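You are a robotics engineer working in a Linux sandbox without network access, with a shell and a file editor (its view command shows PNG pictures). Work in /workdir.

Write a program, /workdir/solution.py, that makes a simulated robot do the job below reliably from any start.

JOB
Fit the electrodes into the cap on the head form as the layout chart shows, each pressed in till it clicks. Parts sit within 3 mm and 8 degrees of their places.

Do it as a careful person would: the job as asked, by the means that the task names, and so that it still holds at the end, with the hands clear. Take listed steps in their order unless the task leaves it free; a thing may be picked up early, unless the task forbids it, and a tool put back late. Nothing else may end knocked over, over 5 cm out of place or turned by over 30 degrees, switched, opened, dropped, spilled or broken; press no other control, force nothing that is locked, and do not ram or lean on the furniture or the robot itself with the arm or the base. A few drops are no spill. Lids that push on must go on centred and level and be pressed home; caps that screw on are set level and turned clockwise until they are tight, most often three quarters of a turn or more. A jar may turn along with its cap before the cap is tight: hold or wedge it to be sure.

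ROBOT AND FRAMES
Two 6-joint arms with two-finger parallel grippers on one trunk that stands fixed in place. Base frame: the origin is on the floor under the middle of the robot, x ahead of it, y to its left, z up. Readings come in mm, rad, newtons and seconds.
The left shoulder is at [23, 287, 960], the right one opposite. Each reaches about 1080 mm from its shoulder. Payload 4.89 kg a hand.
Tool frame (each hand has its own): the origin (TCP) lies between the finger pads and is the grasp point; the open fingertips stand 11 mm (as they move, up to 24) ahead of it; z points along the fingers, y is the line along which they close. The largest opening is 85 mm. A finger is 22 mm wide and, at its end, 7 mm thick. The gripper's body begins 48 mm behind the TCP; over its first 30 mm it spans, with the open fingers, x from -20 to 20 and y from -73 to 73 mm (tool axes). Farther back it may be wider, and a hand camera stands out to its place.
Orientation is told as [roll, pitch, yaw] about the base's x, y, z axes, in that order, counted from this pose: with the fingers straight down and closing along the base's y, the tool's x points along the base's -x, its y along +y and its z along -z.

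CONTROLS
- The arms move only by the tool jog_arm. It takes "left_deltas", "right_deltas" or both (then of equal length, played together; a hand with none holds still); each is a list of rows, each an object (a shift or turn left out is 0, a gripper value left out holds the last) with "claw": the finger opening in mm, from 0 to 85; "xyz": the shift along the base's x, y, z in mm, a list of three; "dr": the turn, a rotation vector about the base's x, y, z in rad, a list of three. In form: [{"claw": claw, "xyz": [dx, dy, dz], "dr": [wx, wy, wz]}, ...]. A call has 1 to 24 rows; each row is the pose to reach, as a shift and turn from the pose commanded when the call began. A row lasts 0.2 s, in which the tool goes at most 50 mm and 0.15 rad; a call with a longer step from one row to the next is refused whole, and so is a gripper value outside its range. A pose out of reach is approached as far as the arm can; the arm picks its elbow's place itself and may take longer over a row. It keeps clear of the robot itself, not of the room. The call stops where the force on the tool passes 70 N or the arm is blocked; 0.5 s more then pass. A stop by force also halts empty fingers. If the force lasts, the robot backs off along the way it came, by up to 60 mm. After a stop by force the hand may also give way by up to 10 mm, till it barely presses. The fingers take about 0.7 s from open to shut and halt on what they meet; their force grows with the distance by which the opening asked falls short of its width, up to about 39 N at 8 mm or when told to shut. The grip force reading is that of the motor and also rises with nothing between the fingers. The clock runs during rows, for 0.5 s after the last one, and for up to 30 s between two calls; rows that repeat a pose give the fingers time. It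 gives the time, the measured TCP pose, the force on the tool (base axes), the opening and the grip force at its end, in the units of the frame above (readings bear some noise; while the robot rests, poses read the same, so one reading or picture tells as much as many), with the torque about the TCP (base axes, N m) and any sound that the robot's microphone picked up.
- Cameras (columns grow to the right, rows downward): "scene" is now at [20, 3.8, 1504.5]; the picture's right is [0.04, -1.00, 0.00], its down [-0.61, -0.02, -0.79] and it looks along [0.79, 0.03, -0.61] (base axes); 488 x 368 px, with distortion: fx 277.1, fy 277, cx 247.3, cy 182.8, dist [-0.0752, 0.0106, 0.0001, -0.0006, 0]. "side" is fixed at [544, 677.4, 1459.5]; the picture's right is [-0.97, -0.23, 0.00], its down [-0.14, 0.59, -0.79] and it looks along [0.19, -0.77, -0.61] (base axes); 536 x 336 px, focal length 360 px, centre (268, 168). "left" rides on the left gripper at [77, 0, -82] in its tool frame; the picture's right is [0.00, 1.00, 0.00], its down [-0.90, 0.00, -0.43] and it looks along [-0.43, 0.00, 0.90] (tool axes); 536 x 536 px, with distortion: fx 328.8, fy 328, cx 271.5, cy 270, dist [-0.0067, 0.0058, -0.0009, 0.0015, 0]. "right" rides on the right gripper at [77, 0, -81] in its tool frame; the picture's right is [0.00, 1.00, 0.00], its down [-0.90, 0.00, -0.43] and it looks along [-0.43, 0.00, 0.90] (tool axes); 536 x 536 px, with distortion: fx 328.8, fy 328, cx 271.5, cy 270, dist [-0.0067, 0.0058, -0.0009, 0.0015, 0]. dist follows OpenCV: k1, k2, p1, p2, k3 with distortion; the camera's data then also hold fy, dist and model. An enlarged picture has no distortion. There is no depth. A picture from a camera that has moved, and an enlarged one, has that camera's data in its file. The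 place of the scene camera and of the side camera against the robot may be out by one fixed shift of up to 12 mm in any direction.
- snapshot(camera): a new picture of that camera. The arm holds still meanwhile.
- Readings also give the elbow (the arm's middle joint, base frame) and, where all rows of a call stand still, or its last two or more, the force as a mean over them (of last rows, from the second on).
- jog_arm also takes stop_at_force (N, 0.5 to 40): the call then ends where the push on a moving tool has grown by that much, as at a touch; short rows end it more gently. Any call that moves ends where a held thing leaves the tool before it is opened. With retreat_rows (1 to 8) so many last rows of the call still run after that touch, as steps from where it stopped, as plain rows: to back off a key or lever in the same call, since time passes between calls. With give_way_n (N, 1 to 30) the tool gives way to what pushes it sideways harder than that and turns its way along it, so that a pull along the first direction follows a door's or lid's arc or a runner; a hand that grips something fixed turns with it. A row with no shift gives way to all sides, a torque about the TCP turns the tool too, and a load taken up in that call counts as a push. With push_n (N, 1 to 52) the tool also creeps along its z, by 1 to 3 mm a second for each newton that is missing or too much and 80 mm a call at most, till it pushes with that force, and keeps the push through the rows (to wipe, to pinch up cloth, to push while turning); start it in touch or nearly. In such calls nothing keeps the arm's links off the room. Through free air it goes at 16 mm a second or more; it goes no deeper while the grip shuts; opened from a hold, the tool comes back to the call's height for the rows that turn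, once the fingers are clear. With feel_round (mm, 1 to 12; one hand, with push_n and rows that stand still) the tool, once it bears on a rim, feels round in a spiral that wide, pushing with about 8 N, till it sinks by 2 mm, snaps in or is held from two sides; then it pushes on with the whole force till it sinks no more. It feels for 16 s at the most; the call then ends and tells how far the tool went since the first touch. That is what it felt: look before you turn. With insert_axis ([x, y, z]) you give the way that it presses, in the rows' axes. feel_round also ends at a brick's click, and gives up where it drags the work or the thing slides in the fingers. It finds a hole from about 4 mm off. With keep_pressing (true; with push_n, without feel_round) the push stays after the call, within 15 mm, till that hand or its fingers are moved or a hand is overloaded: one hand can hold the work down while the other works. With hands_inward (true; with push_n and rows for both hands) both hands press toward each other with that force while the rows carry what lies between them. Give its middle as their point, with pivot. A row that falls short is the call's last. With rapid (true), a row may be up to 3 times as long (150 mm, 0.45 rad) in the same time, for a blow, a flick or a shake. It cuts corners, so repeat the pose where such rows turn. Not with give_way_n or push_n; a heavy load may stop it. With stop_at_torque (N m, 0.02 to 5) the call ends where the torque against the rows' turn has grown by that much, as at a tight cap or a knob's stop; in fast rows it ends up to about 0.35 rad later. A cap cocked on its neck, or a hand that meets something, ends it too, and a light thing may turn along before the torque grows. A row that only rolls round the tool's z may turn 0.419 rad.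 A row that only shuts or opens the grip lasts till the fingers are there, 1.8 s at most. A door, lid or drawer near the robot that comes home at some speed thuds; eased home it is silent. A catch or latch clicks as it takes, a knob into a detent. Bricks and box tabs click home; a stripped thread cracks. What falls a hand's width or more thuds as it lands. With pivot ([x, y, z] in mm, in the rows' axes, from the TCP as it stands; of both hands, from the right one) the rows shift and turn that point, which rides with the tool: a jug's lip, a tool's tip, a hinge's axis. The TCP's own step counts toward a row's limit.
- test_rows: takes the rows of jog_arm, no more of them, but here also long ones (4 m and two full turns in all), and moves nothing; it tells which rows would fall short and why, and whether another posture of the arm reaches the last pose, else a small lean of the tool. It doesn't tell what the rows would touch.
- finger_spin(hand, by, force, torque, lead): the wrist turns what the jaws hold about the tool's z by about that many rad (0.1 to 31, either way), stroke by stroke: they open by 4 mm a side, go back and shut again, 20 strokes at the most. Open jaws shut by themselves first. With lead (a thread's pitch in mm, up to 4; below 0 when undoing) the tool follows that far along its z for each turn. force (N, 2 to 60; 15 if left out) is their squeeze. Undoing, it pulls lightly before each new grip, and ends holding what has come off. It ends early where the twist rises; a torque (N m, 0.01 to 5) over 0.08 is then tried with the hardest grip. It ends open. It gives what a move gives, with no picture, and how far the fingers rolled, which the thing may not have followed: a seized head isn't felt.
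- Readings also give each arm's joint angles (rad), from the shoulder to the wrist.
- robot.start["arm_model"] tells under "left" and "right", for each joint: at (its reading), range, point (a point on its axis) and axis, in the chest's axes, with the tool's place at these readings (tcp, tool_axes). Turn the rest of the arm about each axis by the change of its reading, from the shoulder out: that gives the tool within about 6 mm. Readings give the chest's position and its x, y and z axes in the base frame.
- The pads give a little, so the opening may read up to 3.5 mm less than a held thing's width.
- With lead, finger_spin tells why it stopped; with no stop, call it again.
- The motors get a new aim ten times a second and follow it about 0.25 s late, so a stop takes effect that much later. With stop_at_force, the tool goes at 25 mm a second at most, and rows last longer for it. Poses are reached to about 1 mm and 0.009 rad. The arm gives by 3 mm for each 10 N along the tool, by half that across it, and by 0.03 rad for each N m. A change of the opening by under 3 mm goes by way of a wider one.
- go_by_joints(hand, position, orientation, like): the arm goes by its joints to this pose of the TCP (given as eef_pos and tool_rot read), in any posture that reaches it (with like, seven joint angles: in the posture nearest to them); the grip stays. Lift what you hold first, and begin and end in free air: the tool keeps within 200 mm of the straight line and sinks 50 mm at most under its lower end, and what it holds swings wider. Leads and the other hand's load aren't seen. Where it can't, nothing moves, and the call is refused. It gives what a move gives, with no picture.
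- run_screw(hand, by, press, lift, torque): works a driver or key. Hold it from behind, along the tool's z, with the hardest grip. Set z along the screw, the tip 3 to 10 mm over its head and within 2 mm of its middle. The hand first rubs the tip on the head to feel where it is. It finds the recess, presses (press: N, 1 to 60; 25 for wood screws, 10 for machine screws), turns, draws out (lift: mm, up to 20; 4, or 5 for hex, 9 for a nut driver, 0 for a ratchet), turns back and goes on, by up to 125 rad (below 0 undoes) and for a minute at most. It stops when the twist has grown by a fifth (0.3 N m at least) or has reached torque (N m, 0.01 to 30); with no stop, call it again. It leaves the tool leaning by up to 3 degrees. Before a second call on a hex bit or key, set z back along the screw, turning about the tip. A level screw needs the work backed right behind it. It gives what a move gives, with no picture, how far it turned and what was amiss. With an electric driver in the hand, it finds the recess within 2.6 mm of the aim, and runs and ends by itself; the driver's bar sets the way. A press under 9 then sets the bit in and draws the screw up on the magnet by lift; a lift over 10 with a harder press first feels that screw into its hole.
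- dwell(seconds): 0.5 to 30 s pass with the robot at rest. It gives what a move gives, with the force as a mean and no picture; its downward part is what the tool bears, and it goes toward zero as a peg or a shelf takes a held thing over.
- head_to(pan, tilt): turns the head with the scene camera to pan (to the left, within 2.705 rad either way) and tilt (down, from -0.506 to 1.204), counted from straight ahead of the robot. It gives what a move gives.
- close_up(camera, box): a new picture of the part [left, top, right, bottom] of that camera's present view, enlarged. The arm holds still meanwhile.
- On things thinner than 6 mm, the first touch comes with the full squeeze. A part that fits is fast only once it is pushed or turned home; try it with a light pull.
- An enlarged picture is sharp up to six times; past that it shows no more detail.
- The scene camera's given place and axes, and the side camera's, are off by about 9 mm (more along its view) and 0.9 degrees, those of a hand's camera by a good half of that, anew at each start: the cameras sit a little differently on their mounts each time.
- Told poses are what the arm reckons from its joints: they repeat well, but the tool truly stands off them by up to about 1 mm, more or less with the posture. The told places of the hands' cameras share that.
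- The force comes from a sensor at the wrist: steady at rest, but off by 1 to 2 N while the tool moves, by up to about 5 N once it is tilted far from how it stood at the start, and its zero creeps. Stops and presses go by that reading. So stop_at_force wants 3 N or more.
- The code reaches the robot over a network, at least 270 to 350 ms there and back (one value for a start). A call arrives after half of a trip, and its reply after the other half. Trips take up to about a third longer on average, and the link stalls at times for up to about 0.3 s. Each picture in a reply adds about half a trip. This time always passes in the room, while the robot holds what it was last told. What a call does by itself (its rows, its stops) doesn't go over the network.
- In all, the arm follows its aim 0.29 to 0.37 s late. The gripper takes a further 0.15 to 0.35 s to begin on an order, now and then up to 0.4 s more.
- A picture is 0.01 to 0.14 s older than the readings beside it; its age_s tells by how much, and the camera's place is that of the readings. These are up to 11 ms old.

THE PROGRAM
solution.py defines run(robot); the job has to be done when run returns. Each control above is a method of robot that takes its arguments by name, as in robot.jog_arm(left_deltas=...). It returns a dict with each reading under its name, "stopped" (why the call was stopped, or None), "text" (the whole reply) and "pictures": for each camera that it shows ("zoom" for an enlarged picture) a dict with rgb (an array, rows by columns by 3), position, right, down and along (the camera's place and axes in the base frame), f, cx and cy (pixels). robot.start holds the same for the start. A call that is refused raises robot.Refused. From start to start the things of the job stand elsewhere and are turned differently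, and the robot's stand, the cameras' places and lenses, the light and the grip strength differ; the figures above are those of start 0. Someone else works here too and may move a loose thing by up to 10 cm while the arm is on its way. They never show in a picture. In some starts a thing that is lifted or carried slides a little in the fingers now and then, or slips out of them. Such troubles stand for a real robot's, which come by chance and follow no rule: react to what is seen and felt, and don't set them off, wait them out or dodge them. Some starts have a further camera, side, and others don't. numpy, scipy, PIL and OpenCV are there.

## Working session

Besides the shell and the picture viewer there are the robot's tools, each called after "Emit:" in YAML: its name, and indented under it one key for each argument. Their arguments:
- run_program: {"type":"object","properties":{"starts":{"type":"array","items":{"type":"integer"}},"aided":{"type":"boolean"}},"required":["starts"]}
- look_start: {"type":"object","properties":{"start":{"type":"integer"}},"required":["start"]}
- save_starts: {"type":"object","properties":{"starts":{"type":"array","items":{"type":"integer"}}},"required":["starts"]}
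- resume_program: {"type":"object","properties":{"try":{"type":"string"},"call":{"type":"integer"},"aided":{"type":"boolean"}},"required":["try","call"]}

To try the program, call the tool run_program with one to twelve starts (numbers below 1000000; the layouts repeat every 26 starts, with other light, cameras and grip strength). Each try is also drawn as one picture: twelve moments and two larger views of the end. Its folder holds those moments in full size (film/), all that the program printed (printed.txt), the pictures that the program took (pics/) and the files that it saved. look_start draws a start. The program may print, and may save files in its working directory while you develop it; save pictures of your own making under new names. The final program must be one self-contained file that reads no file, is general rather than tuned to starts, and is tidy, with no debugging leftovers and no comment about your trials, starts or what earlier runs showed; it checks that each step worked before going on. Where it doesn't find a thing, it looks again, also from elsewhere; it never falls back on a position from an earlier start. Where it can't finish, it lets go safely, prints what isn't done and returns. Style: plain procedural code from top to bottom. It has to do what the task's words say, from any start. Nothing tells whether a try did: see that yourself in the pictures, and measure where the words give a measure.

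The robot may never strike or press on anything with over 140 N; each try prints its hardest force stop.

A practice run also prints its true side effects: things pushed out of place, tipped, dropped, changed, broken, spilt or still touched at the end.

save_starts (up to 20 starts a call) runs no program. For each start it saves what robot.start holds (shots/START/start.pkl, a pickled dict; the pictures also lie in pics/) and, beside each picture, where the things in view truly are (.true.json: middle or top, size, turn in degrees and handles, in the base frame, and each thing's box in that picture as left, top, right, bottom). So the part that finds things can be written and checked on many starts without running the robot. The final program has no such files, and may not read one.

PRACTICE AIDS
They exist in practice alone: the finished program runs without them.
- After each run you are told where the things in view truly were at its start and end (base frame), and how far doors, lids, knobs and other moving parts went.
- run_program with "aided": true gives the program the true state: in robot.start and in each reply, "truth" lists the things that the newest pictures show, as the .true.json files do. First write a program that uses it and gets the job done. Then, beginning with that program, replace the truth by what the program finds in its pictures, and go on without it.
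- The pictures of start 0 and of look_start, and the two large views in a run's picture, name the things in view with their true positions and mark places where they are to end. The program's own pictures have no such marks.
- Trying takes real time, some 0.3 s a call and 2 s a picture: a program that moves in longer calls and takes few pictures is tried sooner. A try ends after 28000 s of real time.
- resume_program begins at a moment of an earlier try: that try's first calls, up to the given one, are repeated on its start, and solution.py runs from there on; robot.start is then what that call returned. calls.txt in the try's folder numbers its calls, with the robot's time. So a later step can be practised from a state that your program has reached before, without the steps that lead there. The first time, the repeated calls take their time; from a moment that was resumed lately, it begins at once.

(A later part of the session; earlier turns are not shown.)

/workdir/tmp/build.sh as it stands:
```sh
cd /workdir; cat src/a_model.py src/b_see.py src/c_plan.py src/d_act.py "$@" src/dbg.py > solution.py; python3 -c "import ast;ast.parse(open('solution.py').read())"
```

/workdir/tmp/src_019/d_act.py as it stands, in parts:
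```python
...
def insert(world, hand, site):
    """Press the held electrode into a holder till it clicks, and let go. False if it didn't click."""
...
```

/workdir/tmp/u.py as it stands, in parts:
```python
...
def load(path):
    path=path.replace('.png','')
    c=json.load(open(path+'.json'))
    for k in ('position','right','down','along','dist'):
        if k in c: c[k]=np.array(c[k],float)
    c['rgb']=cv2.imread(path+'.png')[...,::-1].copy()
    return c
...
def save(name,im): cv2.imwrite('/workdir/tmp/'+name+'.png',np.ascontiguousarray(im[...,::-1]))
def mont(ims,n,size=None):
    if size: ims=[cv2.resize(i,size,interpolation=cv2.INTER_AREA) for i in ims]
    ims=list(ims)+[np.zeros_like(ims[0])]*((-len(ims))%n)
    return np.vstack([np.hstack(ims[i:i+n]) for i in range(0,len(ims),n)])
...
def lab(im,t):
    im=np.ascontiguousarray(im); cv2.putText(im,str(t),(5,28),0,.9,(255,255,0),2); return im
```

Emit:
run_program:
  starts: [61,62,63,64,65,66,67,68,69,70,71,72]
  aided: false

```text
start 61: the program ran to its end; ended at 756 s after 337 calls; force stops 0; side effects: none; picture: runs/019_start61/film.png
truly, at the start (base frame, mm): cap electrode middle [622.0, 136.0, 734.0], turned 38.0 degrees; cap electrode middle [664.0, -214.0, 734.0], turned -34.0 degrees; cap electrode middle [664.0, 39.0, 734.0], turned 103.0 degrees; cap electrode middle [812.0, 13.0, 734.0], turned -37.0 degrees; cap electrode middle [750.0, 32.0, 734.0], turned 105.0 degrees; cap electrode middle [902.0, -260.0, 734.0], turned -84.0 degrees; cap electrode middle [919.0, -206.0, 734.0], turned -97.0 degrees; cap electrode middle [917.0, 39.0, 734.0], turned 107.0 degrees; cap electrode middle [624.0, -36.0, 734.0], turned 72.0 degrees; cap electrode middle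 [608.0, 216.0, 734.0], turned -61.0 degrees; cap electrode middle [807.0, 228.0, 734.0], turned -108.0 degrees
truly, at the end (base frame, mm): cap electrode middle [700.0, -80.0, 935.0], turned 32.0 degrees; cap electrode middle [735.0, -80.0, 951.0], turned 36.0 degrees; cap electrode middle [775.0, -80.0, 957.0], turned 133.0 degrees; cap electrode middle [740.0, -147.0, 923.0], turned 20.0 degrees; cap electrode middle [775.0, -149.0, 928.0], turned 82.0 degrees; cap electrode middle [810.0, -147.0, 923.0], turned -135.0 degrees; cap electrode middle [775.0, -117.0, 949.0], turned -157.0 degrees; cap electrode middle [740.0, -13.0, 923.0], turned 136.0 degrees; cap electrode middle [775.0, -43.0, 949.0], turned 163.0 degrees; cap electrode middle [810.0, -13.0, 923.0], turned -84.0 degrees; cap electrode middle [775.0, -11.0, 928.0], turned -115.0 degrees
truly, parts that move: white mailer right inner wall turns from 90 (shut) to 0 (open) degrees: 0 at the start, 0 to 0 on the way, 0 at the end; white mailer right wall top turns from 90 (shut) to 0 (open) degrees: 0 at the start, 0 to 0 on the way, 0 at the end; white mailer right back ear turns from 90 (shut) to 0 (open) degrees: 0 at the start, 0 to 0 on the way, 0 at the end; white mailer right lid wing turns from 90 (shut) to 0 (open) degrees: 0 at the start, 0 to 0 on the way, 0 at the end; electrode box catch turns from 0 (shut) to 90 (open) degrees: 0 at the start, 0 to 0 on the way, 0 at the end; white mailer right outer wall turns from 90 (shut) to 0 (open) degrees: -0 at the start, -0 to -0 on the way, -0 at the end; white mailer right front ear turns from 90 (shut) to 0 (open) degrees: -0 at the start, -0 to -0 on the way, -0 at the end; electrode box lid turns from 0 (shut) to 105 (open) degrees: -0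 at the start, -0 to -0 on the way, -0 at the end
All 11 electrodes are fitted and have clicked.

start 62: the program ran to its end; ended at 1816 s after 759 calls; force stops 0; side effects: cap electrode c4 on the floor; picture: runs/019_start62/film.png
truly, at the start (base frame, mm): cap electrode middle [761.0, 58.0, 734.0], turned -68.0 degrees; cap electrode middle [687.0, -292.0, 734.0], turned 180.0 degrees; cap electrode middle [712.0, 3.0, 734.0], turned 0.0 degrees; cap electrode middle [661.0, -17.0, 734.0], turned -161.0 degrees; cap electrode middle [708.0, -197.0, 734.0], turned 20.0 degrees; cap electrode middle [860.0, -39.0, 734.0], turned 159.0 degrees; cap electrode middle [659.0, -74.0, 734.0], turned -84.0 degrees; cap electrode middle [920.0, 149.0, 734.0], turned -77.0 degrees; cap electrode middle [916.0, 204.0, 734.0], turned -179.0 degrees; cap electrode middle [678.0, -159.0, 728.0], turned 134.0 degrees; cap electrode middle [768.0, 108.0, 734.0], turned -61.0 degrees
truly, at the end (base frame, mm): cap electrode middle [721.0, -57.0, 935.0], turned -134.0 degrees; cap electrode middle [746.0, -82.0, 951.0], turned 170.0 degrees; cap electrode middle [774.0, -110.0, 957.0], turned -55.0 degrees; cap electrode middle [752.0, -182.0, 923.0], turned 117.0 degrees; cap electrode middle [748.0, -136.0, 949.0], turned -116.0 degrees; cap electrode middle [702.0, -132.0, 923.0], turned 180.0 degrees; cap electrode middle [726.0, -158.0, 928.0], turned -147.0 degrees; cap electrode middle [823.0, -61.0, 928.0], turned -77.0 degrees; cap electrode middle [315.0, 388.0, 9.0], turned -176.0 degrees; cap electrode middle [801.0, -83.0, 949.0], turned 176.0 degrees; cap electrode middle [847.0, -87.0, 923.0], turned 45.0 degrees
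truly, parts that move: electrode box catch turns from 0 (shut) to 90 (open) degrees: 0 at the start, 0 to 0 on the way, 0 at the end; electrode box lid turns from 0 (shut) to 105 (open) degrees: -0 at the start, -0 to -0 on the way, -0 at the end; white mailer right inner wall turns from 90 (shut) to 0 (open) degrees: 0 at the start, 0 to 0 on the way, 0 at the end; white mailer right outer wall turns from 90 (shut) to 0 (open) degrees: -0 at the start, -0 to -0 on the way, -0 at the end; white mailer right front ear turns from 90 (shut) to 0 (open) degrees: -0 at the start, -0 to -0 on the way, -0 at the end; white mailer right back ear turns from 90 (shut) to 0 (open) degrees: 0 at the start, 0 to 0 on the way, 0 at the end; white mailer right lid wing turns from 90 (shut) to 0 (open) degrees: 0 at the start, 0 to 0 on the way, 0 at the end; white mailer front wall turns from 90 (shut) to 0 (open) degrees: 0 at the start, 0 to 0 on the way, 0 at the end
Not done: no blue electrode is in FC4.

start 63: the program ran to its end; ended at 707 s after 315 calls; force stops 0; side effects: none; picture: runs/019_start63/film.png
truly, at the start (base frame, mm): cap electrode middle [606.0, -241.0, 734.0], turned 37.0 degrees; cap electrode middle [880.0, -211.0, 734.0], turned -103.0 degrees; cap electrode middle [746.0, 194.0, 734.0], turned -139.0 degrees; cap electrode middle [734.0, -208.0, 734.0], turned -46.0 degrees; cap electrode middle [656.0, -58.0, 734.0], turned 27.0 degrees; cap electrode middle [712.0, -160.0, 734.0], turned 81.0 degrees; cap electrode middle [785.0, -331.0, 734.0], turned 172.0 degrees; cap electrode middle [626.0, -21.0, 734.0], turned -96.0 degrees; cap electrode middle [650.0, -195.0, 734.0], turned -154.0 degrees; cap electrode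 middle [797.0, 196.0, 734.0], turned -139.0 degrees; cap electrode middle [584.0, -53.0, 734.0], turned -120.0 degrees
truly, at the end (base frame, mm): cap electrode middle [700.0, -80.0, 935.0], turned 52.0 degrees; cap electrode middle [735.0, -80.0, 951.0], turned -112.0 degrees; cap electrode middle [775.0, -80.0, 957.0], turned -89.0 degrees; cap electrode middle [810.0, -147.0, 923.0], turned -171.0 degrees; cap electrode middle [775.0, -148.0, 928.0], turned 20.0 degrees; cap electrode middle [775.0, -117.0, 949.0], turned -27.0 degrees; cap electrode middle [740.0, -147.0, 923.0], turned -78.0 degrees; cap electrode middle [740.0, -13.0, 923.0], turned -89.0 degrees; cap electrode middle [810.0, -13.0, 923.0], turned -67.0 degrees; cap electrode middle [775.0, -11.0, 928.0], turned -76.0 degrees; cap electrode middle [775.0, -42.0, 949.0], turned -100.0 degrees
truly, parts that move: white mailer right inner wall turns from 90 (shut) to 0 (open) degrees: 0 at the start, 0 to 0 on the way, 0 at the end; white mailer right wall top turns from 90 (shut) to 0 (open) degrees: 0 at the start, 0 to 0 on the way, 0 at the end; white mailer right back ear turns from 90 (shut) to 0 (open) degrees: 0 at the start, 0 to 0 on the way, 0 at the end; white mailer right lid wing turns from 90 (shut) to 0 (open) degrees: 0 at the start, 0 to 0 on the way, 0 at the end; electrode box catch turns from 0 (shut) to 90 (open) degrees: 0 at the start, 0 to 0 on the way, 0 at the end; white mailer right outer wall turns from 90 (shut) to 0 (open) degrees: -0 at the start, -0 to -0 on the way, -0 at the end; white mailer right front ear turns from 90 (shut) to 0 (open) degrees: -0 at the start, -0 to -0 on the way, -0 at the end; electrode box lid turns from 0 (shut) to 105 (open) degrees: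 -0 at the start, -0 to -0 on the way, -0 at the end
All 11 electrodes are fitted and have clicked.

start 64: the program ran to its end; ended at 818 s after 360 calls; force stops 0; side effects: none; picture: runs/019_start64/film.png
truly, at the start (base frame, mm): cap electrode middle [843.0, 120.0, 734.0], turned -49.0 degrees; cap electrode middle [628.0, -276.0, 734.0], turned 41.0 degrees; cap electrode middle [678.0, 113.0, 734.0], turned -83.0 degrees; cap electrode middle [507.0, -33.0, 734.0], turned -11.0 degrees; cap electrode middle [598.0, 30.0, 734.0], turned -91.0 degrees; cap electrode middle [582.0, -312.0, 734.0], turned 162.0 degrees; cap electrode middle [665.0, -258.0, 734.0], turned -42.0 degrees; cap electrode middle [880.0, -54.0, 734.0], turned 39.0 degrees; cap electrode middle [900.0, 130.0, 734.0], turned -24.0 degrees; cap electrode middle [727.0, 142.0, 728.0], turned 43.0 degrees; cap electrode middle [567.0, 2.0, 734.0], turned -59.0 degrees
truly, at the end (base frame, mm): cap electrode middle [651.0, -57.0, 935.0], turned -126.0 degrees; cap electrode middle [675.0, -82.0, 951.0], turned 22.0 degrees; cap electrode middle [704.0, -110.0, 957.0], turned -22.0 degrees; cap electrode middle [681.0, -182.0, 923.0], turned -42.0 degrees; cap electrode middle [677.0, -136.0, 949.0], turned -118.0 degrees; cap electrode middle [631.0, -132.0, 923.0], turned 140.0 degrees; cap electrode middle [655.0, -158.0, 928.0], turned -72.0 degrees; cap electrode middle [726.0, -37.0, 923.0], turned 42.0 degrees; cap electrode middle [752.0, -61.0, 928.0], turned -44.0 degrees; cap electrode middle [730.0, -83.0, 949.0], turned -25.0 degrees; cap electrode middle [776.0, -87.0, 923.0], turned -76.0 degrees
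truly, parts that move: white mailer right inner wall turns from 90 (shut) to 0 (open) degrees: 0 at the start, 0 to 0 on the way, 0 at the end; electrode box lid turns from 0 (shut) to 105 (open) degrees: -0 at the start, -0 to -0 on the way, -0 at the end; white mailer right outer wall turns from 90 (shut) to 0 (open) degrees: -0 at the start, -0 to -0 on the way, -0 at the end; white mailer right front ear turns from 90 (shut) to 0 (open) degrees: -0 at the start, -0 to -0 on the way, -0 at the end; white mailer right back ear turns from 90 (shut) to 0 (open) degrees: 0 at the start, 0 to 0 on the way, 0 at the end; white mailer right lid wing turns from 90 (shut) to 0 (open) degrees: 0 at the start, 0 to 0 on the way, 0 at the end; electrode box catch turns from 0 (shut) to 90 (open) degrees: 0 at the start, 0 to 0 on the way, 0 at the end; top drawer unit drawer slides from 0 (shut) to 455 (open) mm: 0 at the start, 0 to 0 on the way, 0 at the end
All 11 electrodes are fitted and have clicked.

start 65: the program ran to its end; ended at 914 s after 406 calls; force stops 0; side effects: none; picture: runs/019_start65/film.png
truly, at the start (base frame, mm): cap electrode middle [714.0, 51.0, 734.0], turned -144.0 degrees; cap electrode middle [470.0, -157.0, 734.0], turned 42.0 degrees; cap electrode middle [583.0, 313.0, 734.0], turned -168.0 degrees; cap electrode middle [505.0, -123.0, 728.0], turned -126.0 degrees; cap electrode middle [570.0, -109.0, 734.0], turned -158.0 degrees; cap electrode middle [429.0, 90.0, 734.0], turned 155.0 degrees; cap electrode middle [512.0, 216.0, 734.0], turned 167.0 degrees; cap electrode middle [725.0, 247.0, 728.0], turned 134.0 degrees; cap electrode middle [751.0, 274.0, 734.0], turned -171.0 degrees; cap electrode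 middle [540.0, 186.0, 734.0], turned -138.0 degrees; cap electrode middle [490.0, 128.0, 734.0], turned -166.0 degrees
truly, at the end (base frame, mm): cap electrode middle [509.0, 85.0, 935.0], turned 116.0 degrees; cap electrode middle [534.0, 60.0, 951.0], turned 152.0 degrees; cap electrode middle [562.0, 32.0, 957.0], turned -128.0 degrees; cap electrode middle [514.0, -17.0, 928.0], turned -29.0 degrees; cap electrode middle [490.0, 9.0, 923.0], turned -118.0 degrees; cap electrode middle [536.0, 5.0, 949.0], turned 99.0 degrees; cap electrode middle [540.0, -41.0, 923.0], turned 136.0 degrees; cap electrode middle [585.0, 104.0, 923.0], turned -105.0 degrees; cap electrode middle [611.0, 80.0, 928.0], turned 109.0 degrees; cap electrode middle [635.0, 54.0, 923.0], turned -89.0 degrees; cap electrode middle [589.0, 58.0, 949.0], turned -82.0 degrees
truly, parts that move: white mailer right inner wall turns from 90 (shut) to 0 (open) degrees: 0 at the start, 0 to 0 on the way, 0 at the end; white mailer right wall top turns from 90 (shut) to 0 (open) degrees: 0 at the start, 0 to 0 on the way, 0 at the end; white mailer right back ear turns from 90 (shut) to 0 (open) degrees: 0 at the start, 0 to 0 on the way, 0 at the end; white mailer right outer wall turns from 90 (shut) to 0 (open) degrees: -0 at the start, -0 to -0 on the way, -0 at the end; electrode box catch turns from 0 (shut) to 90 (open) degrees: 0 at the start, 0 to 0 on the way, 0 at the end; white mailer right lid wing turns from 90 (shut) to 0 (open) degrees: 0 at the start, 0 to 0 on the way, 0 at the end; white mailer right front ear turns from 90 (shut) to 0 (open) degrees: -0 at the start, -0 to -0 on the way, -0 at the end; electrode box lid turns from 0 (shut) to 105 (open) degrees: -0 at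 the start, -0 to -0 on the way, -0 at the end
All 11 electrodes are fitted and have clicked.

start 66: the program ran to its end; ended at 738 s after 337 calls; force stops 0; side effects: none; picture: runs/019_start66/film.png
truly, at the start (base frame, mm): cap electrode middle [607.0, 89.0, 734.0], turned 12.0 degrees; cap electrode middle [923.0, -243.0, 734.0], turned 148.0 degrees; cap electrode middle [863.0, 161.0, 734.0], turned -105.0 degrees; cap electrode middle [640.0, 38.0, 734.0], turned -174.0 degrees; cap electrode middle [625.0, -228.0, 734.0], turned -113.0 degrees; cap electrode middle [614.0, -30.0, 734.0], turned -131.0 degrees; cap electrode middle [630.0, -179.0, 734.0], turned -178.0 degrees; cap electrode middle [624.0, -120.0, 734.0], turned 170.0 degrees; cap electrode middle [753.0, 196.0, 734.0], turned -154.0 degrees; cap electrode middle [596.0, 192.0, 734.0], turned 33.0 degrees; cap electrode middle [697.0, 22.0, 734.0], turned -138.0 degrees
truly, at the end (base frame, mm): cap electrode middle [700.0, -80.0, 935.0], turned -21.0 degrees; cap electrode middle [735.0, -80.0, 951.0], turned 147.0 degrees; cap electrode middle [775.0, -80.0, 957.0], turned -165.0 degrees; cap electrode middle [810.0, -147.0, 923.0], turned 135.0 degrees; cap electrode middle [775.0, -117.0, 949.0], turned -40.0 degrees; cap electrode middle [740.0, -147.0, 923.0], turned -142.0 degrees; cap electrode middle [775.0, -149.0, 928.0], turned 132.0 degrees; cap electrode middle [775.0, -11.0, 928.0], turned -158.0 degrees; cap electrode middle [775.0, -43.0, 949.0], turned 138.0 degrees; cap electrode middle [810.0, -13.0, 923.0], turned 88.0 degrees; cap electrode middle [740.0, -13.0, 923.0], turned -95.0 degrees
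truly, parts that move: white mailer right inner wall turns from 90 (shut) to 0 (open) degrees: 0 at the start, 0 to 0 on the way, 0 at the end; white mailer right wall top turns from 90 (shut) to 0 (open) degrees: 0 at the start, 0 to 0 on the way, 0 at the end; white mailer right back ear turns from 90 (shut) to 0 (open) degrees: 0 at the start, 0 to 0 on the way, 0 at the end; white mailer right outer wall turns from 90 (shut) to 0 (open) degrees: -0 at the start, -0 to -0 on the way, -0 at the end; electrode box catch turns from 0 (shut) to 90 (open) degrees: 0 at the start, 0 to 0 on the way, 0 at the end; white mailer right front ear turns from 90 (shut) to 0 (open) degrees: -0 at the start, -0 to -0 on the way, -0 at the end; white mailer right lid wing turns from 90 (shut) to 0 (open) degrees: 0 at the start, 0 to 0 on the way, 0 at the end; white mailer front wall turns from 90 (shut) to 0 (open) degrees: 0 at the start, 0 to 0 on the way, 0 at the end
All 11 electrodes are fitted and have clicked.

start 67: the program ran to its end; ended at 877 s after 390 calls; force stops 0; side effects: none; picture: runs/019_start67/film.png
truly, at the start (base frame, mm): cap electrode middle [866.0, 114.0, 734.0], turned 165.0 degrees; cap electrode middle [608.0, -123.0, 734.0], turned 159.0 degrees; cap electrode middle [860.0, -45.0, 734.0], turned 110.0 degrees; cap electrode middle [770.0, 36.0, 734.0], turned -4.0 degrees; cap electrode middle [728.0, -161.0, 734.0], turned 40.0 degrees; cap electrode middle [925.0, -264.0, 734.0], turned 142.0 degrees; cap electrode middle [826.0, -315.0, 734.0], turned 136.0 degrees; cap electrode middle [697.0, -62.0, 734.0], turned -37.0 degrees; cap electrode middle [755.0, -82.0, 734.0], turned -16.0 degrees; cap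 electrode middle [912.0, -104.0, 734.0], turned 94.0 degrees; cap electrode middle [919.0, 103.0, 734.0], turned -125.0 degrees
truly, at the end (base frame, mm): cap electrode middle [792.0, -128.0, 935.0], turned 152.0 degrees; cap electrode middle [817.0, -152.0, 951.0], turned -171.0 degrees; cap electrode middle [845.0, -180.0, 957.0], turned 170.0 degrees; cap electrode middle [822.0, -253.0, 923.0], turned 6.0 degrees; cap electrode middle [819.0, -207.0, 949.0], turned -38.0 degrees; cap electrode middle [796.0, -229.0, 928.0], turned -39.0 degrees; cap electrode middle [772.0, -203.0, 923.0], turned -92.0 degrees; cap electrode middle [917.0, -158.0, 923.0], turned -84.0 degrees; cap electrode middle [871.0, -154.0, 949.0], turned 57.0 degrees; cap electrode middle [867.0, -108.0, 923.0], turned 164.0 degrees; cap electrode middle [893.0, -132.0, 928.0], turned 157.0 degrees
truly, parts that move: electrode box catch turns from 0 (shut) to 90 (open) degrees: 0 at the start, 0 to 0 on the way, 0 at the end; electrode box lid turns from 0 (shut) to 105 (open) degrees: -0 at the start, -0 to -0 on the way, -0 at the end; white mailer right inner wall turns from 90 (shut) to 0 (open) degrees: 0 at the start, 0 to 0 on the way, 0 at the end; white mailer right front ear turns from 90 (shut) to 0 (open) degrees: -0 at the start, -0 to -0 on the way, -0 at the end; white mailer right outer wall turns from 90 (shut) to 0 (open) degrees: -0 at the start, -0 to -0 on the way, -0 at the end; white mailer right back ear turns from 90 (shut) to 0 (open) degrees: 0 at the start, 0 to 0 on the way, 0 at the end; white mailer right lid wing turns from 90 (shut) to 0 (open) degrees: 0 at the start, 0 to 0 on the way, 0 at the end; white mailer right wall top turns from 90 (shut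) to 0 (open) degrees: 0 at the start, 0 to 0 on the way, 0 at the end
All 11 electrodes are fitted and have clicked.

start 68: the program ran to its end; ended at 754 s after 326 calls; force stops 0; side effects: none; picture: runs/019_start68/film.png
truly, at the start (base frame, mm): cap electrode middle [785.0, 296.0, 734.0], turned 78.0 degrees; cap electrode middle [639.0, -108.0, 734.0], turned -146.0 degrees; cap electrode middle [889.0, 117.0, 734.0], turned 92.0 degrees; cap electrode middle [910.0, -182.0, 734.0], turned -167.0 degrees; cap electrode middle [909.0, -141.0, 734.0], turned -43.0 degrees; cap electrode middle [640.0, 74.0, 734.0], turned -52.0 degrees; cap electrode middle [715.0, 83.0, 734.0], turned -73.0 degrees; cap electrode middle [683.0, 16.0, 734.0], turned 166.0 degrees; cap electrode middle [745.0, 256.0, 734.0], turned -29.0 degrees; cap electrode middle [840.0, -114.0, 734.0], turned 175.0 degrees; cap electrode middle [628.0, 186.0, 734.0], turned 117.0 degrees
truly, at the end (base frame, mm): cap electrode middle [750.0, -30.0, 935.0], turned 71.0 degrees; cap electrode middle [785.0, -30.0, 951.0], turned -125.0 degrees; cap electrode middle [825.0, -30.0, 957.0], turned 72.0 degrees; cap electrode middle [825.0, -67.0, 949.0], turned -168.0 degrees; cap electrode middle [790.0, -97.0, 923.0], turned -115.0 degrees; cap electrode middle [860.0, -97.0, 923.0], turned -133.0 degrees; cap electrode middle [825.0, -99.0, 928.0], turned -153.0 degrees; cap electrode middle [825.0, 39.0, 928.0], turned -153.0 degrees; cap electrode middle [825.0, 7.0, 949.0], turned -130.0 degrees; cap electrode middle [790.0, 37.0, 923.0], turned 103.0 degrees; cap electrode middle [860.0, 37.0, 923.0], turned 164.0 degrees
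truly, parts that move: white mailer right inner wall turns from 90 (shut) to 0 (open) degrees: 0 at the start, 0 to 0 on the way, 0 at the end; white mailer right wall top turns from 90 (shut) to 0 (open) degrees: 0 at the start, 0 to 0 on the way, 0 at the end; white mailer right back ear turns from 90 (shut) to 0 (open) degrees: 0 at the start, 0 to 0 on the way, 0 at the end; white mailer right outer wall turns from 90 (shut) to 0 (open) degrees: -0 at the start, -0 to -0 on the way, -0 at the end; electrode box catch turns from 0 (shut) to 90 (open) degrees: 0 at the start, 0 to 0 on the way, 0 at the end; white mailer right front ear turns from 90 (shut) to 0 (open) degrees: -0 at the start, -0 to -0 on the way, -0 at the end; white mailer right lid wing turns from 90 (shut) to 0 (open) degrees: 0 at the start, 0 to 0 on the way, 0 at the end; electrode box lid turns from 0 (shut) to 105 (open) degrees: -0 at the start, -0 to -0 on the way, -0 at the end
All 11 electrodes are fitted and have clicked.

start 69: the program ran to its end; ended at 1240 s after 536 calls; force stops 0; side effects: none; picture: runs/019_start69/film.png
truly, at the start (base frame, mm): cap electrode middle [531.0, 401.0, 734.0], turned -66.0 degrees; cap electrode middle [1029.0, 192.0, 734.0], turned 99.0 degrees; cap electrode middle [741.0, 362.0, 734.0], turned -108.0 degrees; cap electrode middle [820.0, 50.0, 734.0], turned 150.0 degrees; cap electrode middle [952.0, 346.0, 734.0], turned -84.0 degrees; cap electrode middle [945.0, 223.0, 734.0], turned -63.0 degrees; cap electrode middle [805.0, 139.0, 734.0], turned -114.0 degrees; cap electrode middle [760.0, 448.0, 734.0], turned 152.0 degrees; cap electrode middle [569.0, 254.0, 734.0], turned -6.0 degrees; cap electrode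 middle [853.0, 385.0, 734.0], turned 5.0 degrees; cap electrode middle [616.0, 462.0, 734.0], turned 19.0 degrees; white mailer right inner wall middle [400.0, 561.0, 721.0], turned to 0.0 degrees (shut 90.0, open 0.0); white mailer right wall top middle [380.0, 581.0, 721.0], turned to 0.0 degrees (shut 90.0, open 0.0); white mailer right outer wall middle [359.0, 601.0, 721.0], turned to -0.0 degrees (shut 90.0, open 0.0); white mailer right front ear middle [301.0, 551.0, 721.0], turned to -0.0 degrees (shut 90.0, open 0.0); white mailer right back ear middle [409.0, 660.0, 721.0], turned to 0.0 degrees (shut 90.0, open 0.0)
truly, at the end (base frame, mm): cap electrode middle [764.0, 226.0, 935.0], turned -50.0 degrees; cap electrode middle [1029.0, 192.0, 734.0], turned 99.0 degrees; cap electrode middle [889.0, 257.0, 923.0], turned 69.0 degrees; cap electrode middle [839.0, 207.0, 923.0], turned 155.0 degrees; cap electrode middle [865.0, 231.0, 928.0], turned -38.0 degrees; cap electrode middle [843.0, 253.0, 949.0], turned 176.0 degrees; cap electrode middle [790.0, 306.0, 949.0], turned -50.0 degrees; cap electrode middle [676.0, 295.0, 729.0], turned 160.0 degrees; cap electrode middle [768.0, 328.0, 928.0], turned 78.0 degrees
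truly, parts that move: white mailer right inner wall turns from 90 (shut) to 0 (open) degrees: 0 at the start, 0 to 0 on the way, 0 at the end; white mailer right wall top turns from 90 (shut) to 0 (open) degrees: 0 at the start, 0 to 0 on the way, 0 at the end; white mailer right outer wall turns from 90 (shut) to 0 (open) degrees: -0 at the start, -0 to -0 on the way, -0 at the end; white mailer right front ear turns from 90 (shut) to 0 (open) degrees: -0 at the start, -0 to -0 on the way, -0 at the end; white mailer right back ear turns from 90 (shut) to 0 (open) degrees: 0 at the start, 0 to 0 on the way, 0 at the end; white mailer right lid wing turns from 90 (shut) to 0 (open) degrees: 0 at the start, 0 to 0 on the way, 0 at the end; electrode box lid turns from 0 (shut) to 105 (open) degrees: -0 at the start, -0 to -0 on the way, -0 at the end; electrode box catch turns from 0 (shut) to 90 (open) degrees: 0 at the start, 0 to 0 on the way, 0 at the end
Not done: no yellow electrode is in FCz.
Not done: no blue electrode is in FC4.

start 70: the program ran to its end; ended at 849 s after 366 calls; force stops 0; side effects: none; picture: runs/019_start70/film.png
truly, at the start (base frame, mm): cap electrode middle [986.0, 129.0, 734.0], turned -146.0 degrees; cap electrode middle [720.0, -379.0, 734.0], turned 49.0 degrees; cap electrode middle [885.0, 125.0, 734.0], turned 23.0 degrees; cap electrode middle [800.0, 150.0, 734.0], turned 108.0 degrees; cap electrode middle [579.0, -65.0, 734.0], turned -57.0 degrees; cap electrode middle [683.0, -291.0, 734.0], turned 101.0 degrees; cap electrode middle [841.0, -234.0, 734.0], turned 161.0 degrees; cap electrode middle [731.0, -192.0, 734.0], turned -3.0 degrees; cap electrode middle [670.0, -119.0,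 734.0], turned 149.0 degrees; cap electrode middle [882.0, -28.0, 734.0], turned -15.0 degrees; cap electrode middle [645.0, -78.0, 734.0], turned -170.0 degrees
truly, at the end (base frame, mm): cap electrode middle [721.0, -57.0, 935.0], turned 48.0 degrees; cap electrode middle [746.0, -82.0, 951.0], turned 19.0 degrees; cap electrode middle [774.0, -110.0, 957.0], turned 180.0 degrees; cap electrode middle [702.0, -132.0, 923.0], turned 95.0 degrees; cap electrode middle [752.0, -182.0, 923.0], turned -75.0 degrees; cap electrode middle [748.0, -136.0, 949.0], turned 133.0 degrees; cap electrode middle [726.0, -158.0, 928.0], turned 13.0 degrees; cap electrode middle [801.0, -83.0, 949.0], turned -41.0 degrees; cap electrode middle [823.0, -61.0, 928.0], turned 100.0 degrees; cap electrode middle [797.0, -37.0, 923.0], turned 38.0 degrees; cap electrode middle [847.0, -87.0, 923.0], turned 131.0 degrees
truly, parts that move: white mailer right inner wall turns from 90 (shut) to 0 (open) degrees: 0 at the start, 0 to 0 on the way, 0 at the end; electrode box lid turns from 0 (shut) to 105 (open) degrees: -0 at the start, -0 to -0 on the way, -0 at the end; white mailer right wall top turns from 90 (shut) to 0 (open) degrees: 0 at the start, 0 to 0 on the way, 0 at the end; white mailer right outer wall turns from 90 (shut) to 0 (open) degrees: -0 at the start, -0 to -0 on the way, -0 at the end; white mailer right front ear turns from 90 (shut) to 0 (open) degrees: -0 at the start, -0 to -0 on the way, -0 at the end; white mailer right back ear turns from 90 (shut) to 0 (open) degrees: 0 at the start, 0 to 0 on the way, 0 at the end; electrode box catch turns from 0 (shut) to 90 (open) degrees: 0 at the start, 0 to 0 on the way, 0 at the end; stapler arm turns from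 0 (shut) to 9 (open) degrees: -0 at the start, -0 to -0 on the way, -0 at the end
All 11 electrodes are fitted and have clicked.

start 71: the program ran to its end; ended at 881 s after 400 calls; force stops 0; side effects: none; picture: runs/019_start71/film.png
truly, at the start (base frame, mm): cap electrode middle [835.0, 117.0, 734.0], turned -162.0 degrees; cap electrode middle [658.0, -49.0, 734.0], turned -51.0 degrees; cap electrode middle [647.0, 95.0, 734.0], turned -136.0 degrees; cap electrode middle [763.0, -195.0, 734.0], turned -2.0 degrees; cap electrode middle [640.0, -147.0, 734.0], turned 128.0 degrees; cap electrode middle [858.0, -280.0, 734.0], turned 47.0 degrees; cap electrode middle [618.0, -16.0, 734.0], turned -121.0 degrees; cap electrode middle [750.0, 235.0, 734.0], turned 5.0 degrees; cap electrode middle [595.0, -149.0, 734.0], turned 103.0 degrees; cap electrode middle [611.0, -93.0, 734.0], turned -104.0 degrees; cap electrode middle [896.0, -231.0, 734.0], turned 135.0 degrees
truly, at the end (base frame, mm): cap electrode middle [700.0, -80.0, 935.0], turned -171.0 degrees; cap electrode middle [735.0, -80.0, 951.0], turned 34.0 degrees; cap electrode middle [775.0, -80.0, 957.0], turned -18.0 degrees; cap electrode middle [740.0, -147.0, 923.0], turned -84.0 degrees; cap electrode middle [775.0, -149.0, 928.0], turned 75.0 degrees; cap electrode middle [810.0, -147.0, 923.0], turned 24.0 degrees; cap electrode middle [775.0, -117.0, 949.0], turned -80.0 degrees; cap electrode middle [810.0, -13.0, 923.0], turned -3.0 degrees; cap electrode middle [775.0, -11.0, 928.0], turned 134.0 degrees; cap electrode middle [775.0, -43.0, 949.0], turned -166.0 degrees; cap electrode middle [740.0, -13.0, 923.0], turned 167.0 degrees
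truly, parts that move: white mailer right inner wall turns from 90 (shut) to 0 (open) degrees: 0 at the start, 0 to 0 on the way, 0 at the end; white mailer right wall top turns from 90 (shut) to 0 (open) degrees: 0 at the start, 0 to 0 on the way, 0 at the end; white mailer right back ear turns from 90 (shut) to 0 (open) degrees: 0 at the start, 0 to 0 on the way, 0 at the end; white mailer right outer wall turns from 90 (shut) to 0 (open) degrees: -0 at the start, -0 to -0 on the way, -0 at the end; electrode box catch turns from 0 (shut) to 90 (open) degrees: 0 at the start, 0 to 0 on the way, 0 at the end; white mailer right lid wing turns from 90 (shut) to 0 (open) degrees: 0 at the start, 0 to 0 on the way, 0 at the end; electrode box lid turns from 0 (shut) to 105 (open) degrees: -0 at the start, -0 to -0 on the way, -0 at the end; stapler arm turns from 0 (shut) to 9 (open) degrees: -0 at the start, -0 to -0 on the way, -0 at the end
All 11 electrodes are fitted and have clicked.

start 72: the program ran to its end; ended at 902 s after 387 calls; force stops 0; side effects: none; picture: runs/019_start72/film.png
truly, at the start (base frame, mm): cap electrode middle [668.0, -126.0, 734.0], turned -115.0 degrees; cap electrode middle [647.0, -184.0, 734.0], turned -168.0 degrees; cap electrode middle [740.0, 144.0, 734.0], turned -107.0 degrees; cap electrode middle [685.0, -318.0, 734.0], turned 95.0 degrees; cap electrode middle [813.0, -375.0, 734.0], turned -173.0 degrees; cap electrode middle [623.0, -235.0, 734.0], turned 68.0 degrees; cap electrode middle [614.0, -88.0, 734.0], turned -91.0 degrees; cap electrode middle [679.0, 106.0, 734.0], turned -44.0 degrees; cap electrode middle [770.0, -72.0, 734.0], turned 102.0 degrees; cap electrode middle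 [845.0, -310.0, 734.0], turned 8.0 degrees; cap electrode middle [680.0, -77.0, 734.0], turned 93.0 degrees
truly, at the end (base frame, mm): cap electrode middle [700.0, -180.0, 935.0], turned 120.0 degrees; cap electrode middle [735.0, -180.0, 951.0], turned 161.0 degrees; cap electrode middle [775.0, -180.0, 957.0], turned 117.0 degrees; cap electrode middle [740.0, -247.0, 923.0], turned 4.0 degrees; cap electrode middle [775.0, -217.0, 949.0], turned 101.0 degrees; cap electrode middle [775.0, -248.0, 928.0], turned -10.0 degrees; cap electrode middle [810.0, -247.0, 923.0], turned -123.0 degrees; cap electrode middle [775.0, -142.0, 949.0], turned 6.0 degrees; cap electrode middle [740.0, -113.0, 923.0], turned -172.0 degrees; cap electrode middle [775.0, -111.0, 928.0], turned -16.0 degrees; cap electrode middle [810.0, -113.0, 923.0], turned -169.0 degrees
truly, parts that move: electrode box catch turns from 0 (shut) to 90 (open) degrees: 0 at the start, 0 to 0 on the way, 0 at the end; white mailer right inner wall turns from 90 (shut) to 0 (open) degrees: 0 at the start, 0 to 0 on the way, 0 at the end; white mailer right wall top turns from 90 (shut) to 0 (open) degrees: 0 at the start, 0 to 0 on the way, 0 at the end; white mailer right outer wall turns from 90 (shut) to 0 (open) degrees: -0 at the start, -0 to -0 on the way, -0 at the end; white mailer right back ear turns from 90 (shut) to 0 (open) degrees: 0 at the start, 0 to 0 on the way, 0 at the end; white mailer right front ear turns from 90 (shut) to 0 (open) degrees: -0 at the start, -0 to -0 on the way, -0 at the end; electrode box lid turns from 0 (shut) to 105 (open) degrees: -0 at the start, -0 to -0 on the way, -0 at the end; top drawer unit drawer slides from 0 (shut) to 455 (open) mm: 0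 at the start, 0 to 0 on the way, 0 at the end
All 11 electrodes are fitted and have clicked.
```

```bash
cd /workdir; ls runs/019_start62/pics | grep png | tr '\n' ' ' | cut -c1-1800; echo; cat runs/019_start62/pics/$(ls runs/019_start62/pics | grep zoom.json | head -1); head -3 runs/019_start62/calls.txt; cat runs/019_start62/printed.txt
```

```text
000_left.png 000_right.png 000_scene.png 000_side.png 006_scene.png 007_zoom.png 008_scene.png 009_zoom.png 012_right.png 013_zoom.png 017_zoom.png 023_zoom.png 027_zoom.png 031_zoom.png 034_zoom.png 038_left.png 039_zoom.png 044_zoom.png 047_zoom.png 051_zoom.png 054_zoom.png 058_zoom.png 065_right.png 066_zoom.png 068_right.png 071_right.png 073_right.png 075_right.png 078_right.png 080_right.png 082_right.png 085_right.png 087_right.png 089_right.png 093_right.png 095_right.png 098_right.png 100_right.png 104_right.png 108_left.png 110_left.png 111_zoom.png 116_zoom.png 125_left.png 126_zoom.png 128_zoom.png 136_zoom.png 149_left.png 150_zoom.png 152_zoom.png 159_zoom.png 176_right.png 178_right.png 179_zoom.png 181_zoom.png 185_zoom.png 205_right.png 206_zoom.png 208_zoom.png 213_zoom.png 232_left.png 233_zoom.png 235_zoom.png 242_zoom.png 257_left.png 258_zoom.png 260_zoom.png 262_zoom.png 283_left.png 284_zoom.png 286_zoom.png 290_zoom.png 300_right.png 303_right.png 307_right.png 309_right.png 311_right.png 313_right.png 315_right.png 317_right.png 319_right.png 321_right.png 323_right.png 326_right.png 328_right.png 330_right.png 333_left.png 336_right.png 341_left.png 345_right.png 348_left.png 351_left.png 356_right.png 358_right.png 362_left.png 367_right.png 372_left.png 375_right.png 378_left.png 380_left.png 383_right.png 386_left.png 388_left.png 392_right.png 395_right.png 396_zoom.png 400_zoom.png 409_right.png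 412_right.png 414_right.png 418_left.png 422_right.png 426_right.png 429_right.png 431_right.png 433_right.png 435_right.png 437_right.png 439_right.png 441_right.png 443_right.png 445_right.png 447_right.png 450_right.png 452_right.png 454_right.png 457_left.png 460_right.png 464_left.png 468_right.png 472_left.png 475_left.png 479_right.png 481

{"position": [19.8, 4.5, 1504.1], "right": [0.0422, -0.9991, 0.0], "down": [-0.6143, -0.0259, -0.7887], "along": [0.788, 0.0332, -0.6148], "f": 1073.7, "cx": 94.7, "cy": 128.1, "age_s": 0.045}1 2.2 s jog_arm
2 4.6 s jog_arm
3 7.2 s jog_arm
Not done: no blue electrode is in FC4.
```

View /workdir/runs/019_start62/film.png

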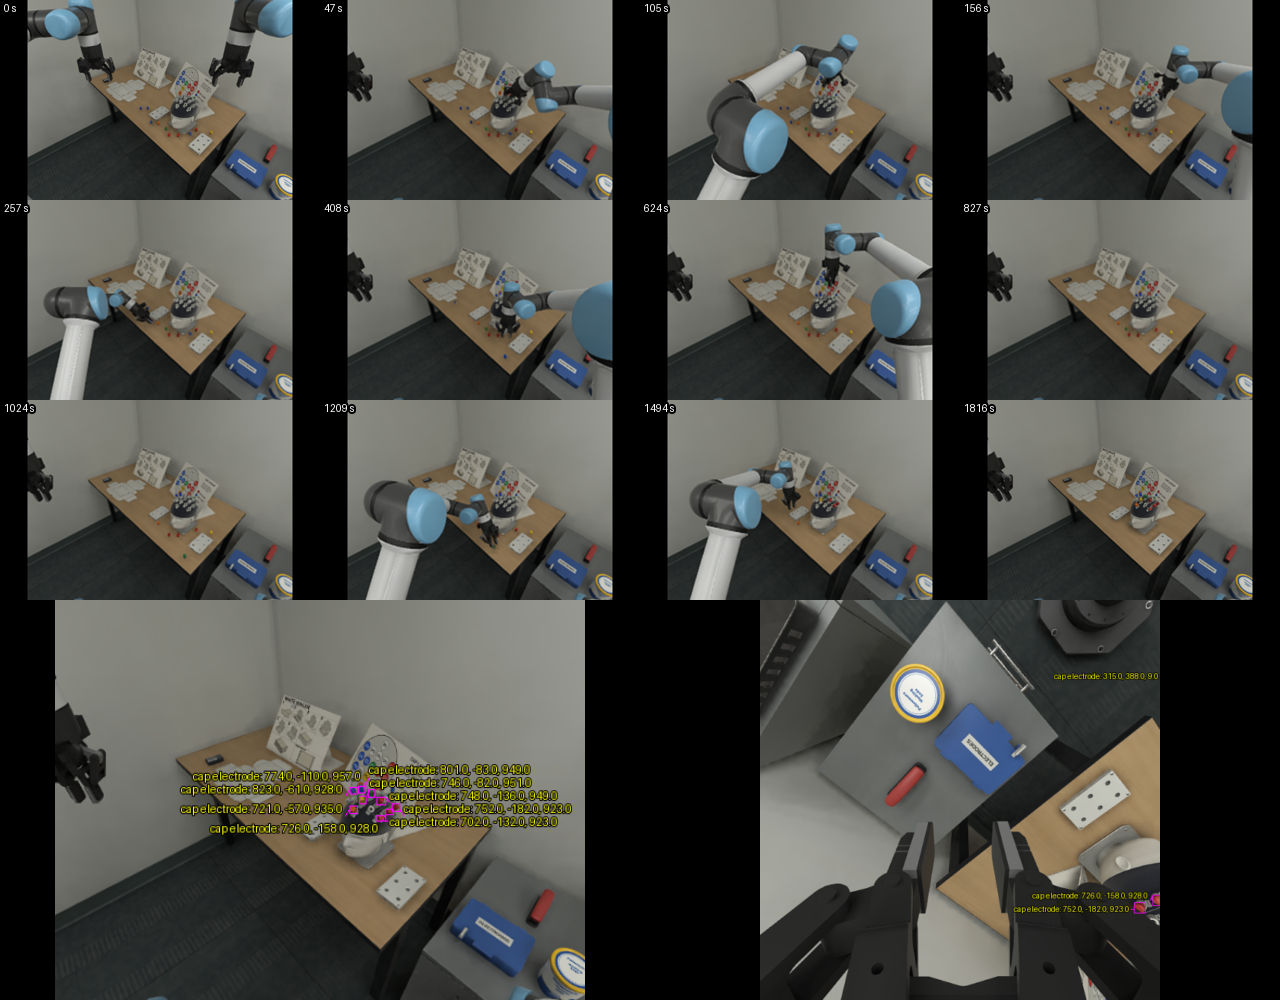

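```bash
cd /workdir && cat > tmp/pics.py <<'E'
import sys; sys.path.insert(0,'tmp')
from u import *
d=sys.argv[1]; ims=[]
fs={int(os.path.basename(f).split('_')[0]):f for f in glob.glob(f'runs/{d}/pics/*.png')}
for a in sys.argv[2:]:
    lo,hi=map(int,(a+'-'+a).split('-')[:2])
    for k in sorted(fs):
        if lo<=k<=hi:
            c=load(fs[k]); ims.append(lab(cv2.resize(c['rgb'],(300,300),interpolation=cv2.INTER_AREA),k)); print(k,c['position'],end='; ')
save('a',mont(ims,min(6,len(ims))))
E
python tmp/pics.py 019_start62 110-128 149-152 176-213 232-242 283-290 395-400
```

```text
110 [916.5 207.  946.4]; 111 [916.6 207.  946.4]; 116 [765.6 180.  810.2]; 125 [768.2 108.5 946.1]; 126 [768.3 108.5 946. ]; 128 [792.9 177.  898.3]; 149 [920.7 155.5 946.3]; 150 [920.7 155.5 946.2]; 152 [787.7 173.7 848.1]; 176 [1029.6  -87.4 1049.9]; 178 [ 684.2 -157.1 1006.4]; 179 [ 684.3 -157.1 1006.4]; 181 [ 682.3 -273.2  910.5]; 185 [ 566.9 -245.3  835.3]; 205 [ 513.  -107.8  938.3]; 206 [ 513.  -107.8  938.4]; 208 [ 394.4 -107.4  910. ]; 213 [ 649.8 -125.7  836. ]; 232 [576.2 -44.4 947.7]; 233 [576.2 -44.5 947.7]; 235 [460.7  20.8 848.4]; 242 [ 719.8  -75.8 1067. ]; 283 [895.8 209.6 938.5]; 284 [895.7 209.7 938.5]; 286 [895.9 331.7 909.8]; 290 [880.2  75.1 836. ]; 395 [711.4   5.4 946.5]; 396 [711.4   5.3 946.5]; 400 [644.3 120.3 847.6]; 
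```

View /workdir/tmp/a.png

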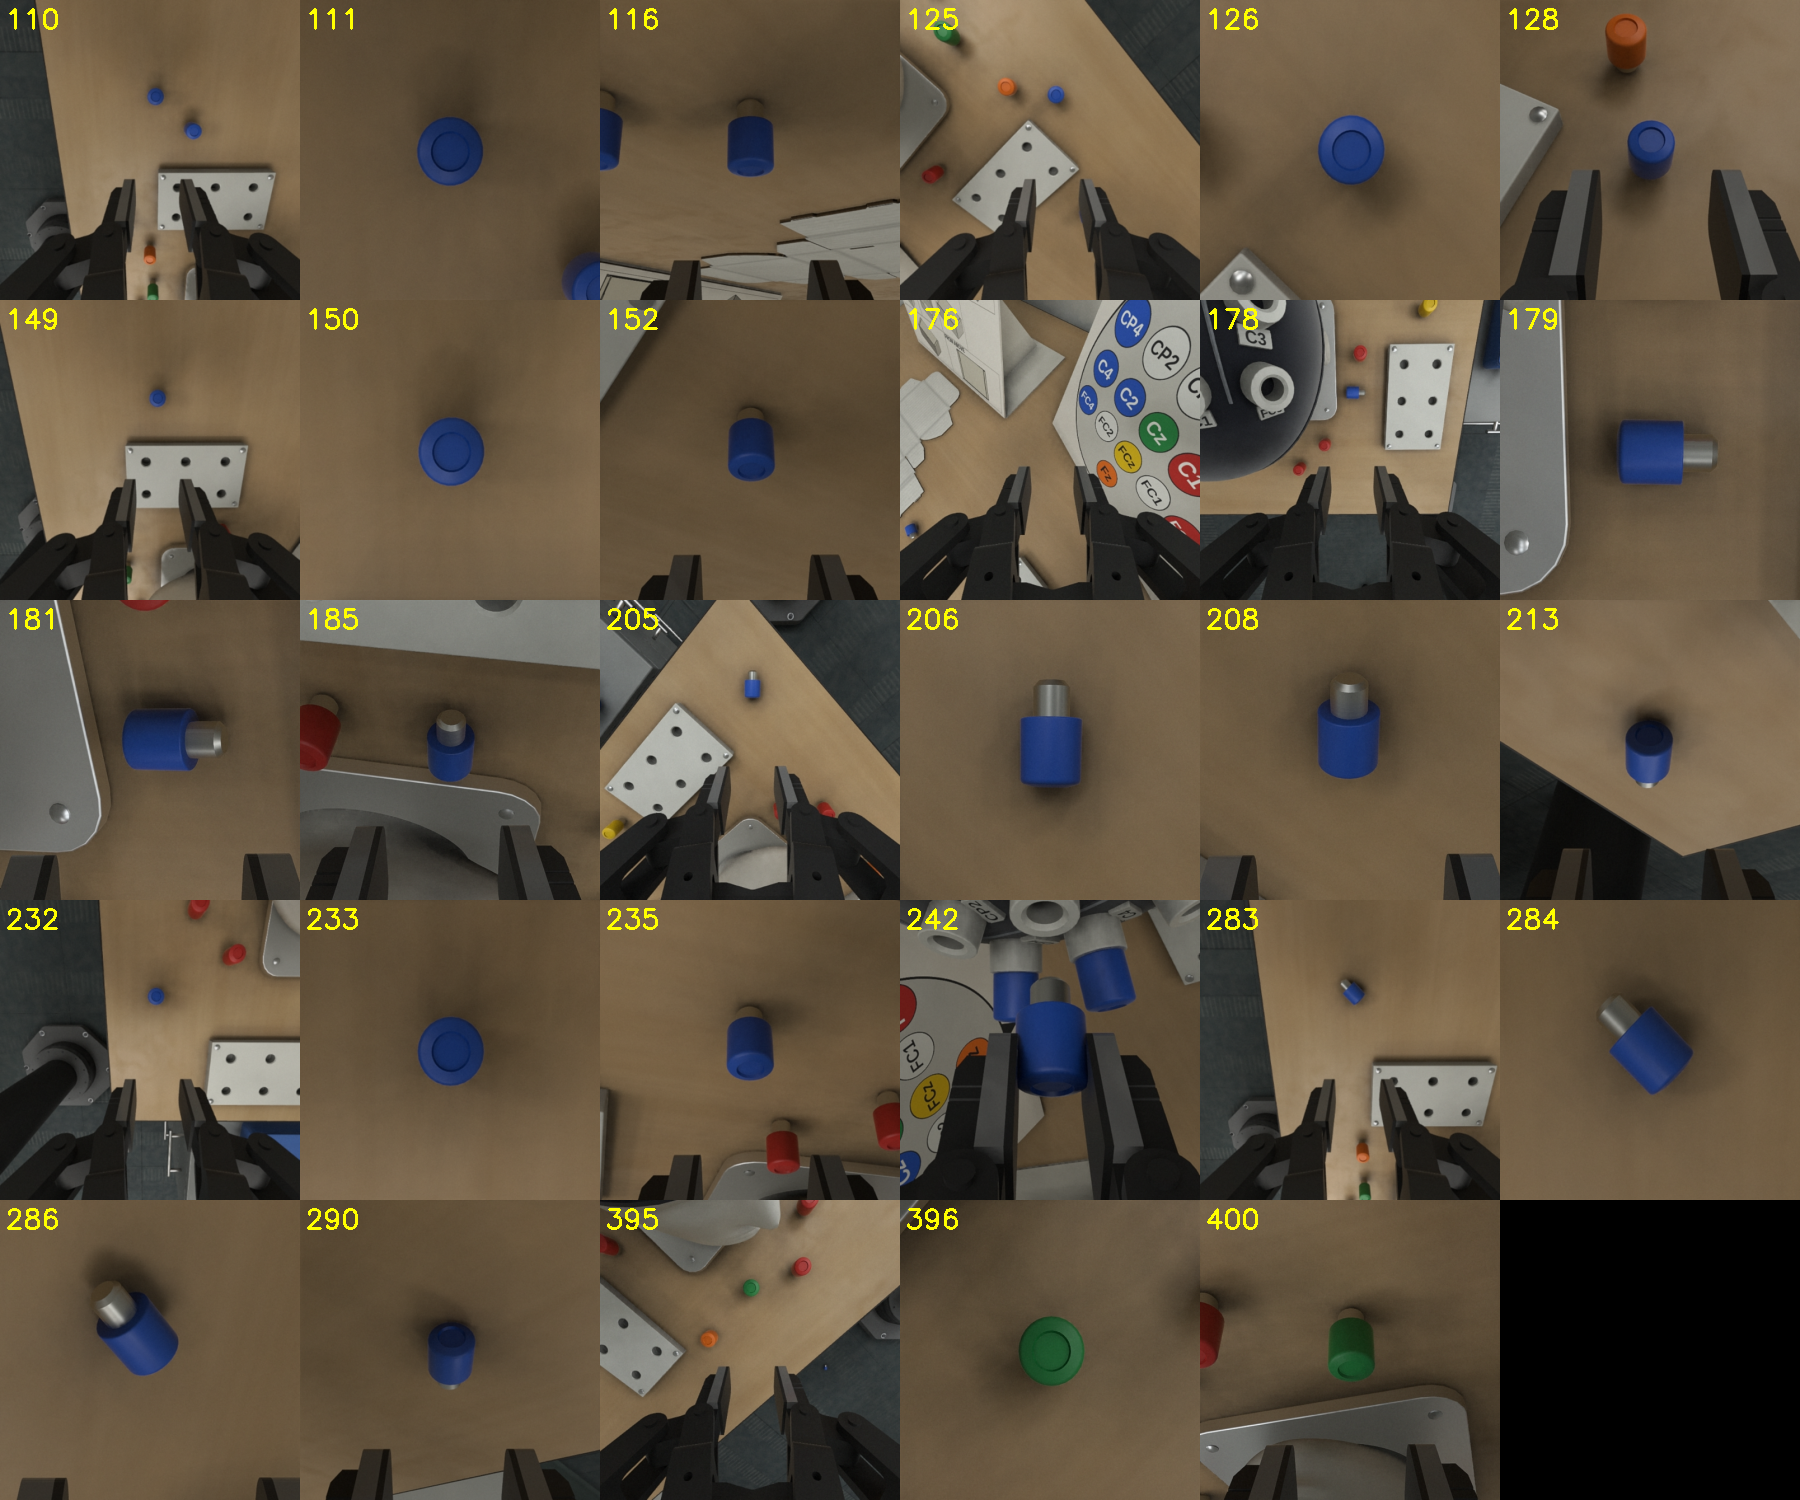

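```bash
cd /workdir && sed -n '114,125p;288,300p' runs/019_start62/calls.txt | tr '\n' ';'; sh tmp/build.sh
```

```text
114 278.6 s jog_arm;115 280.0 s jog_arm;116 282.5 s jog_arm;117 284.4 s jog_arm;118 293.7 s jog_arm;119 294.1 s snapshot;120 294.8 s close_up;121 300.4 s jog_arm;122 300.8 s close_up;123 304.2 s jog_arm;124 306.7 s jog_arm;125 308.6 s jog_arm;288 680.0 s snapshot;289 685.3 s jog_arm;290 689.3 s jog_arm;291 689.6 s snapshot;292 693.9 s jog_arm;293 698.9 s jog_arm;294 701.2 s jog_arm;295 701.5 s snapshot;296 707.0 s jog_arm;297 709.1 s jog_arm;298 712.5 s jog_arm;299 712.9 s snapshot;300 716.5 s jog_arm;
```

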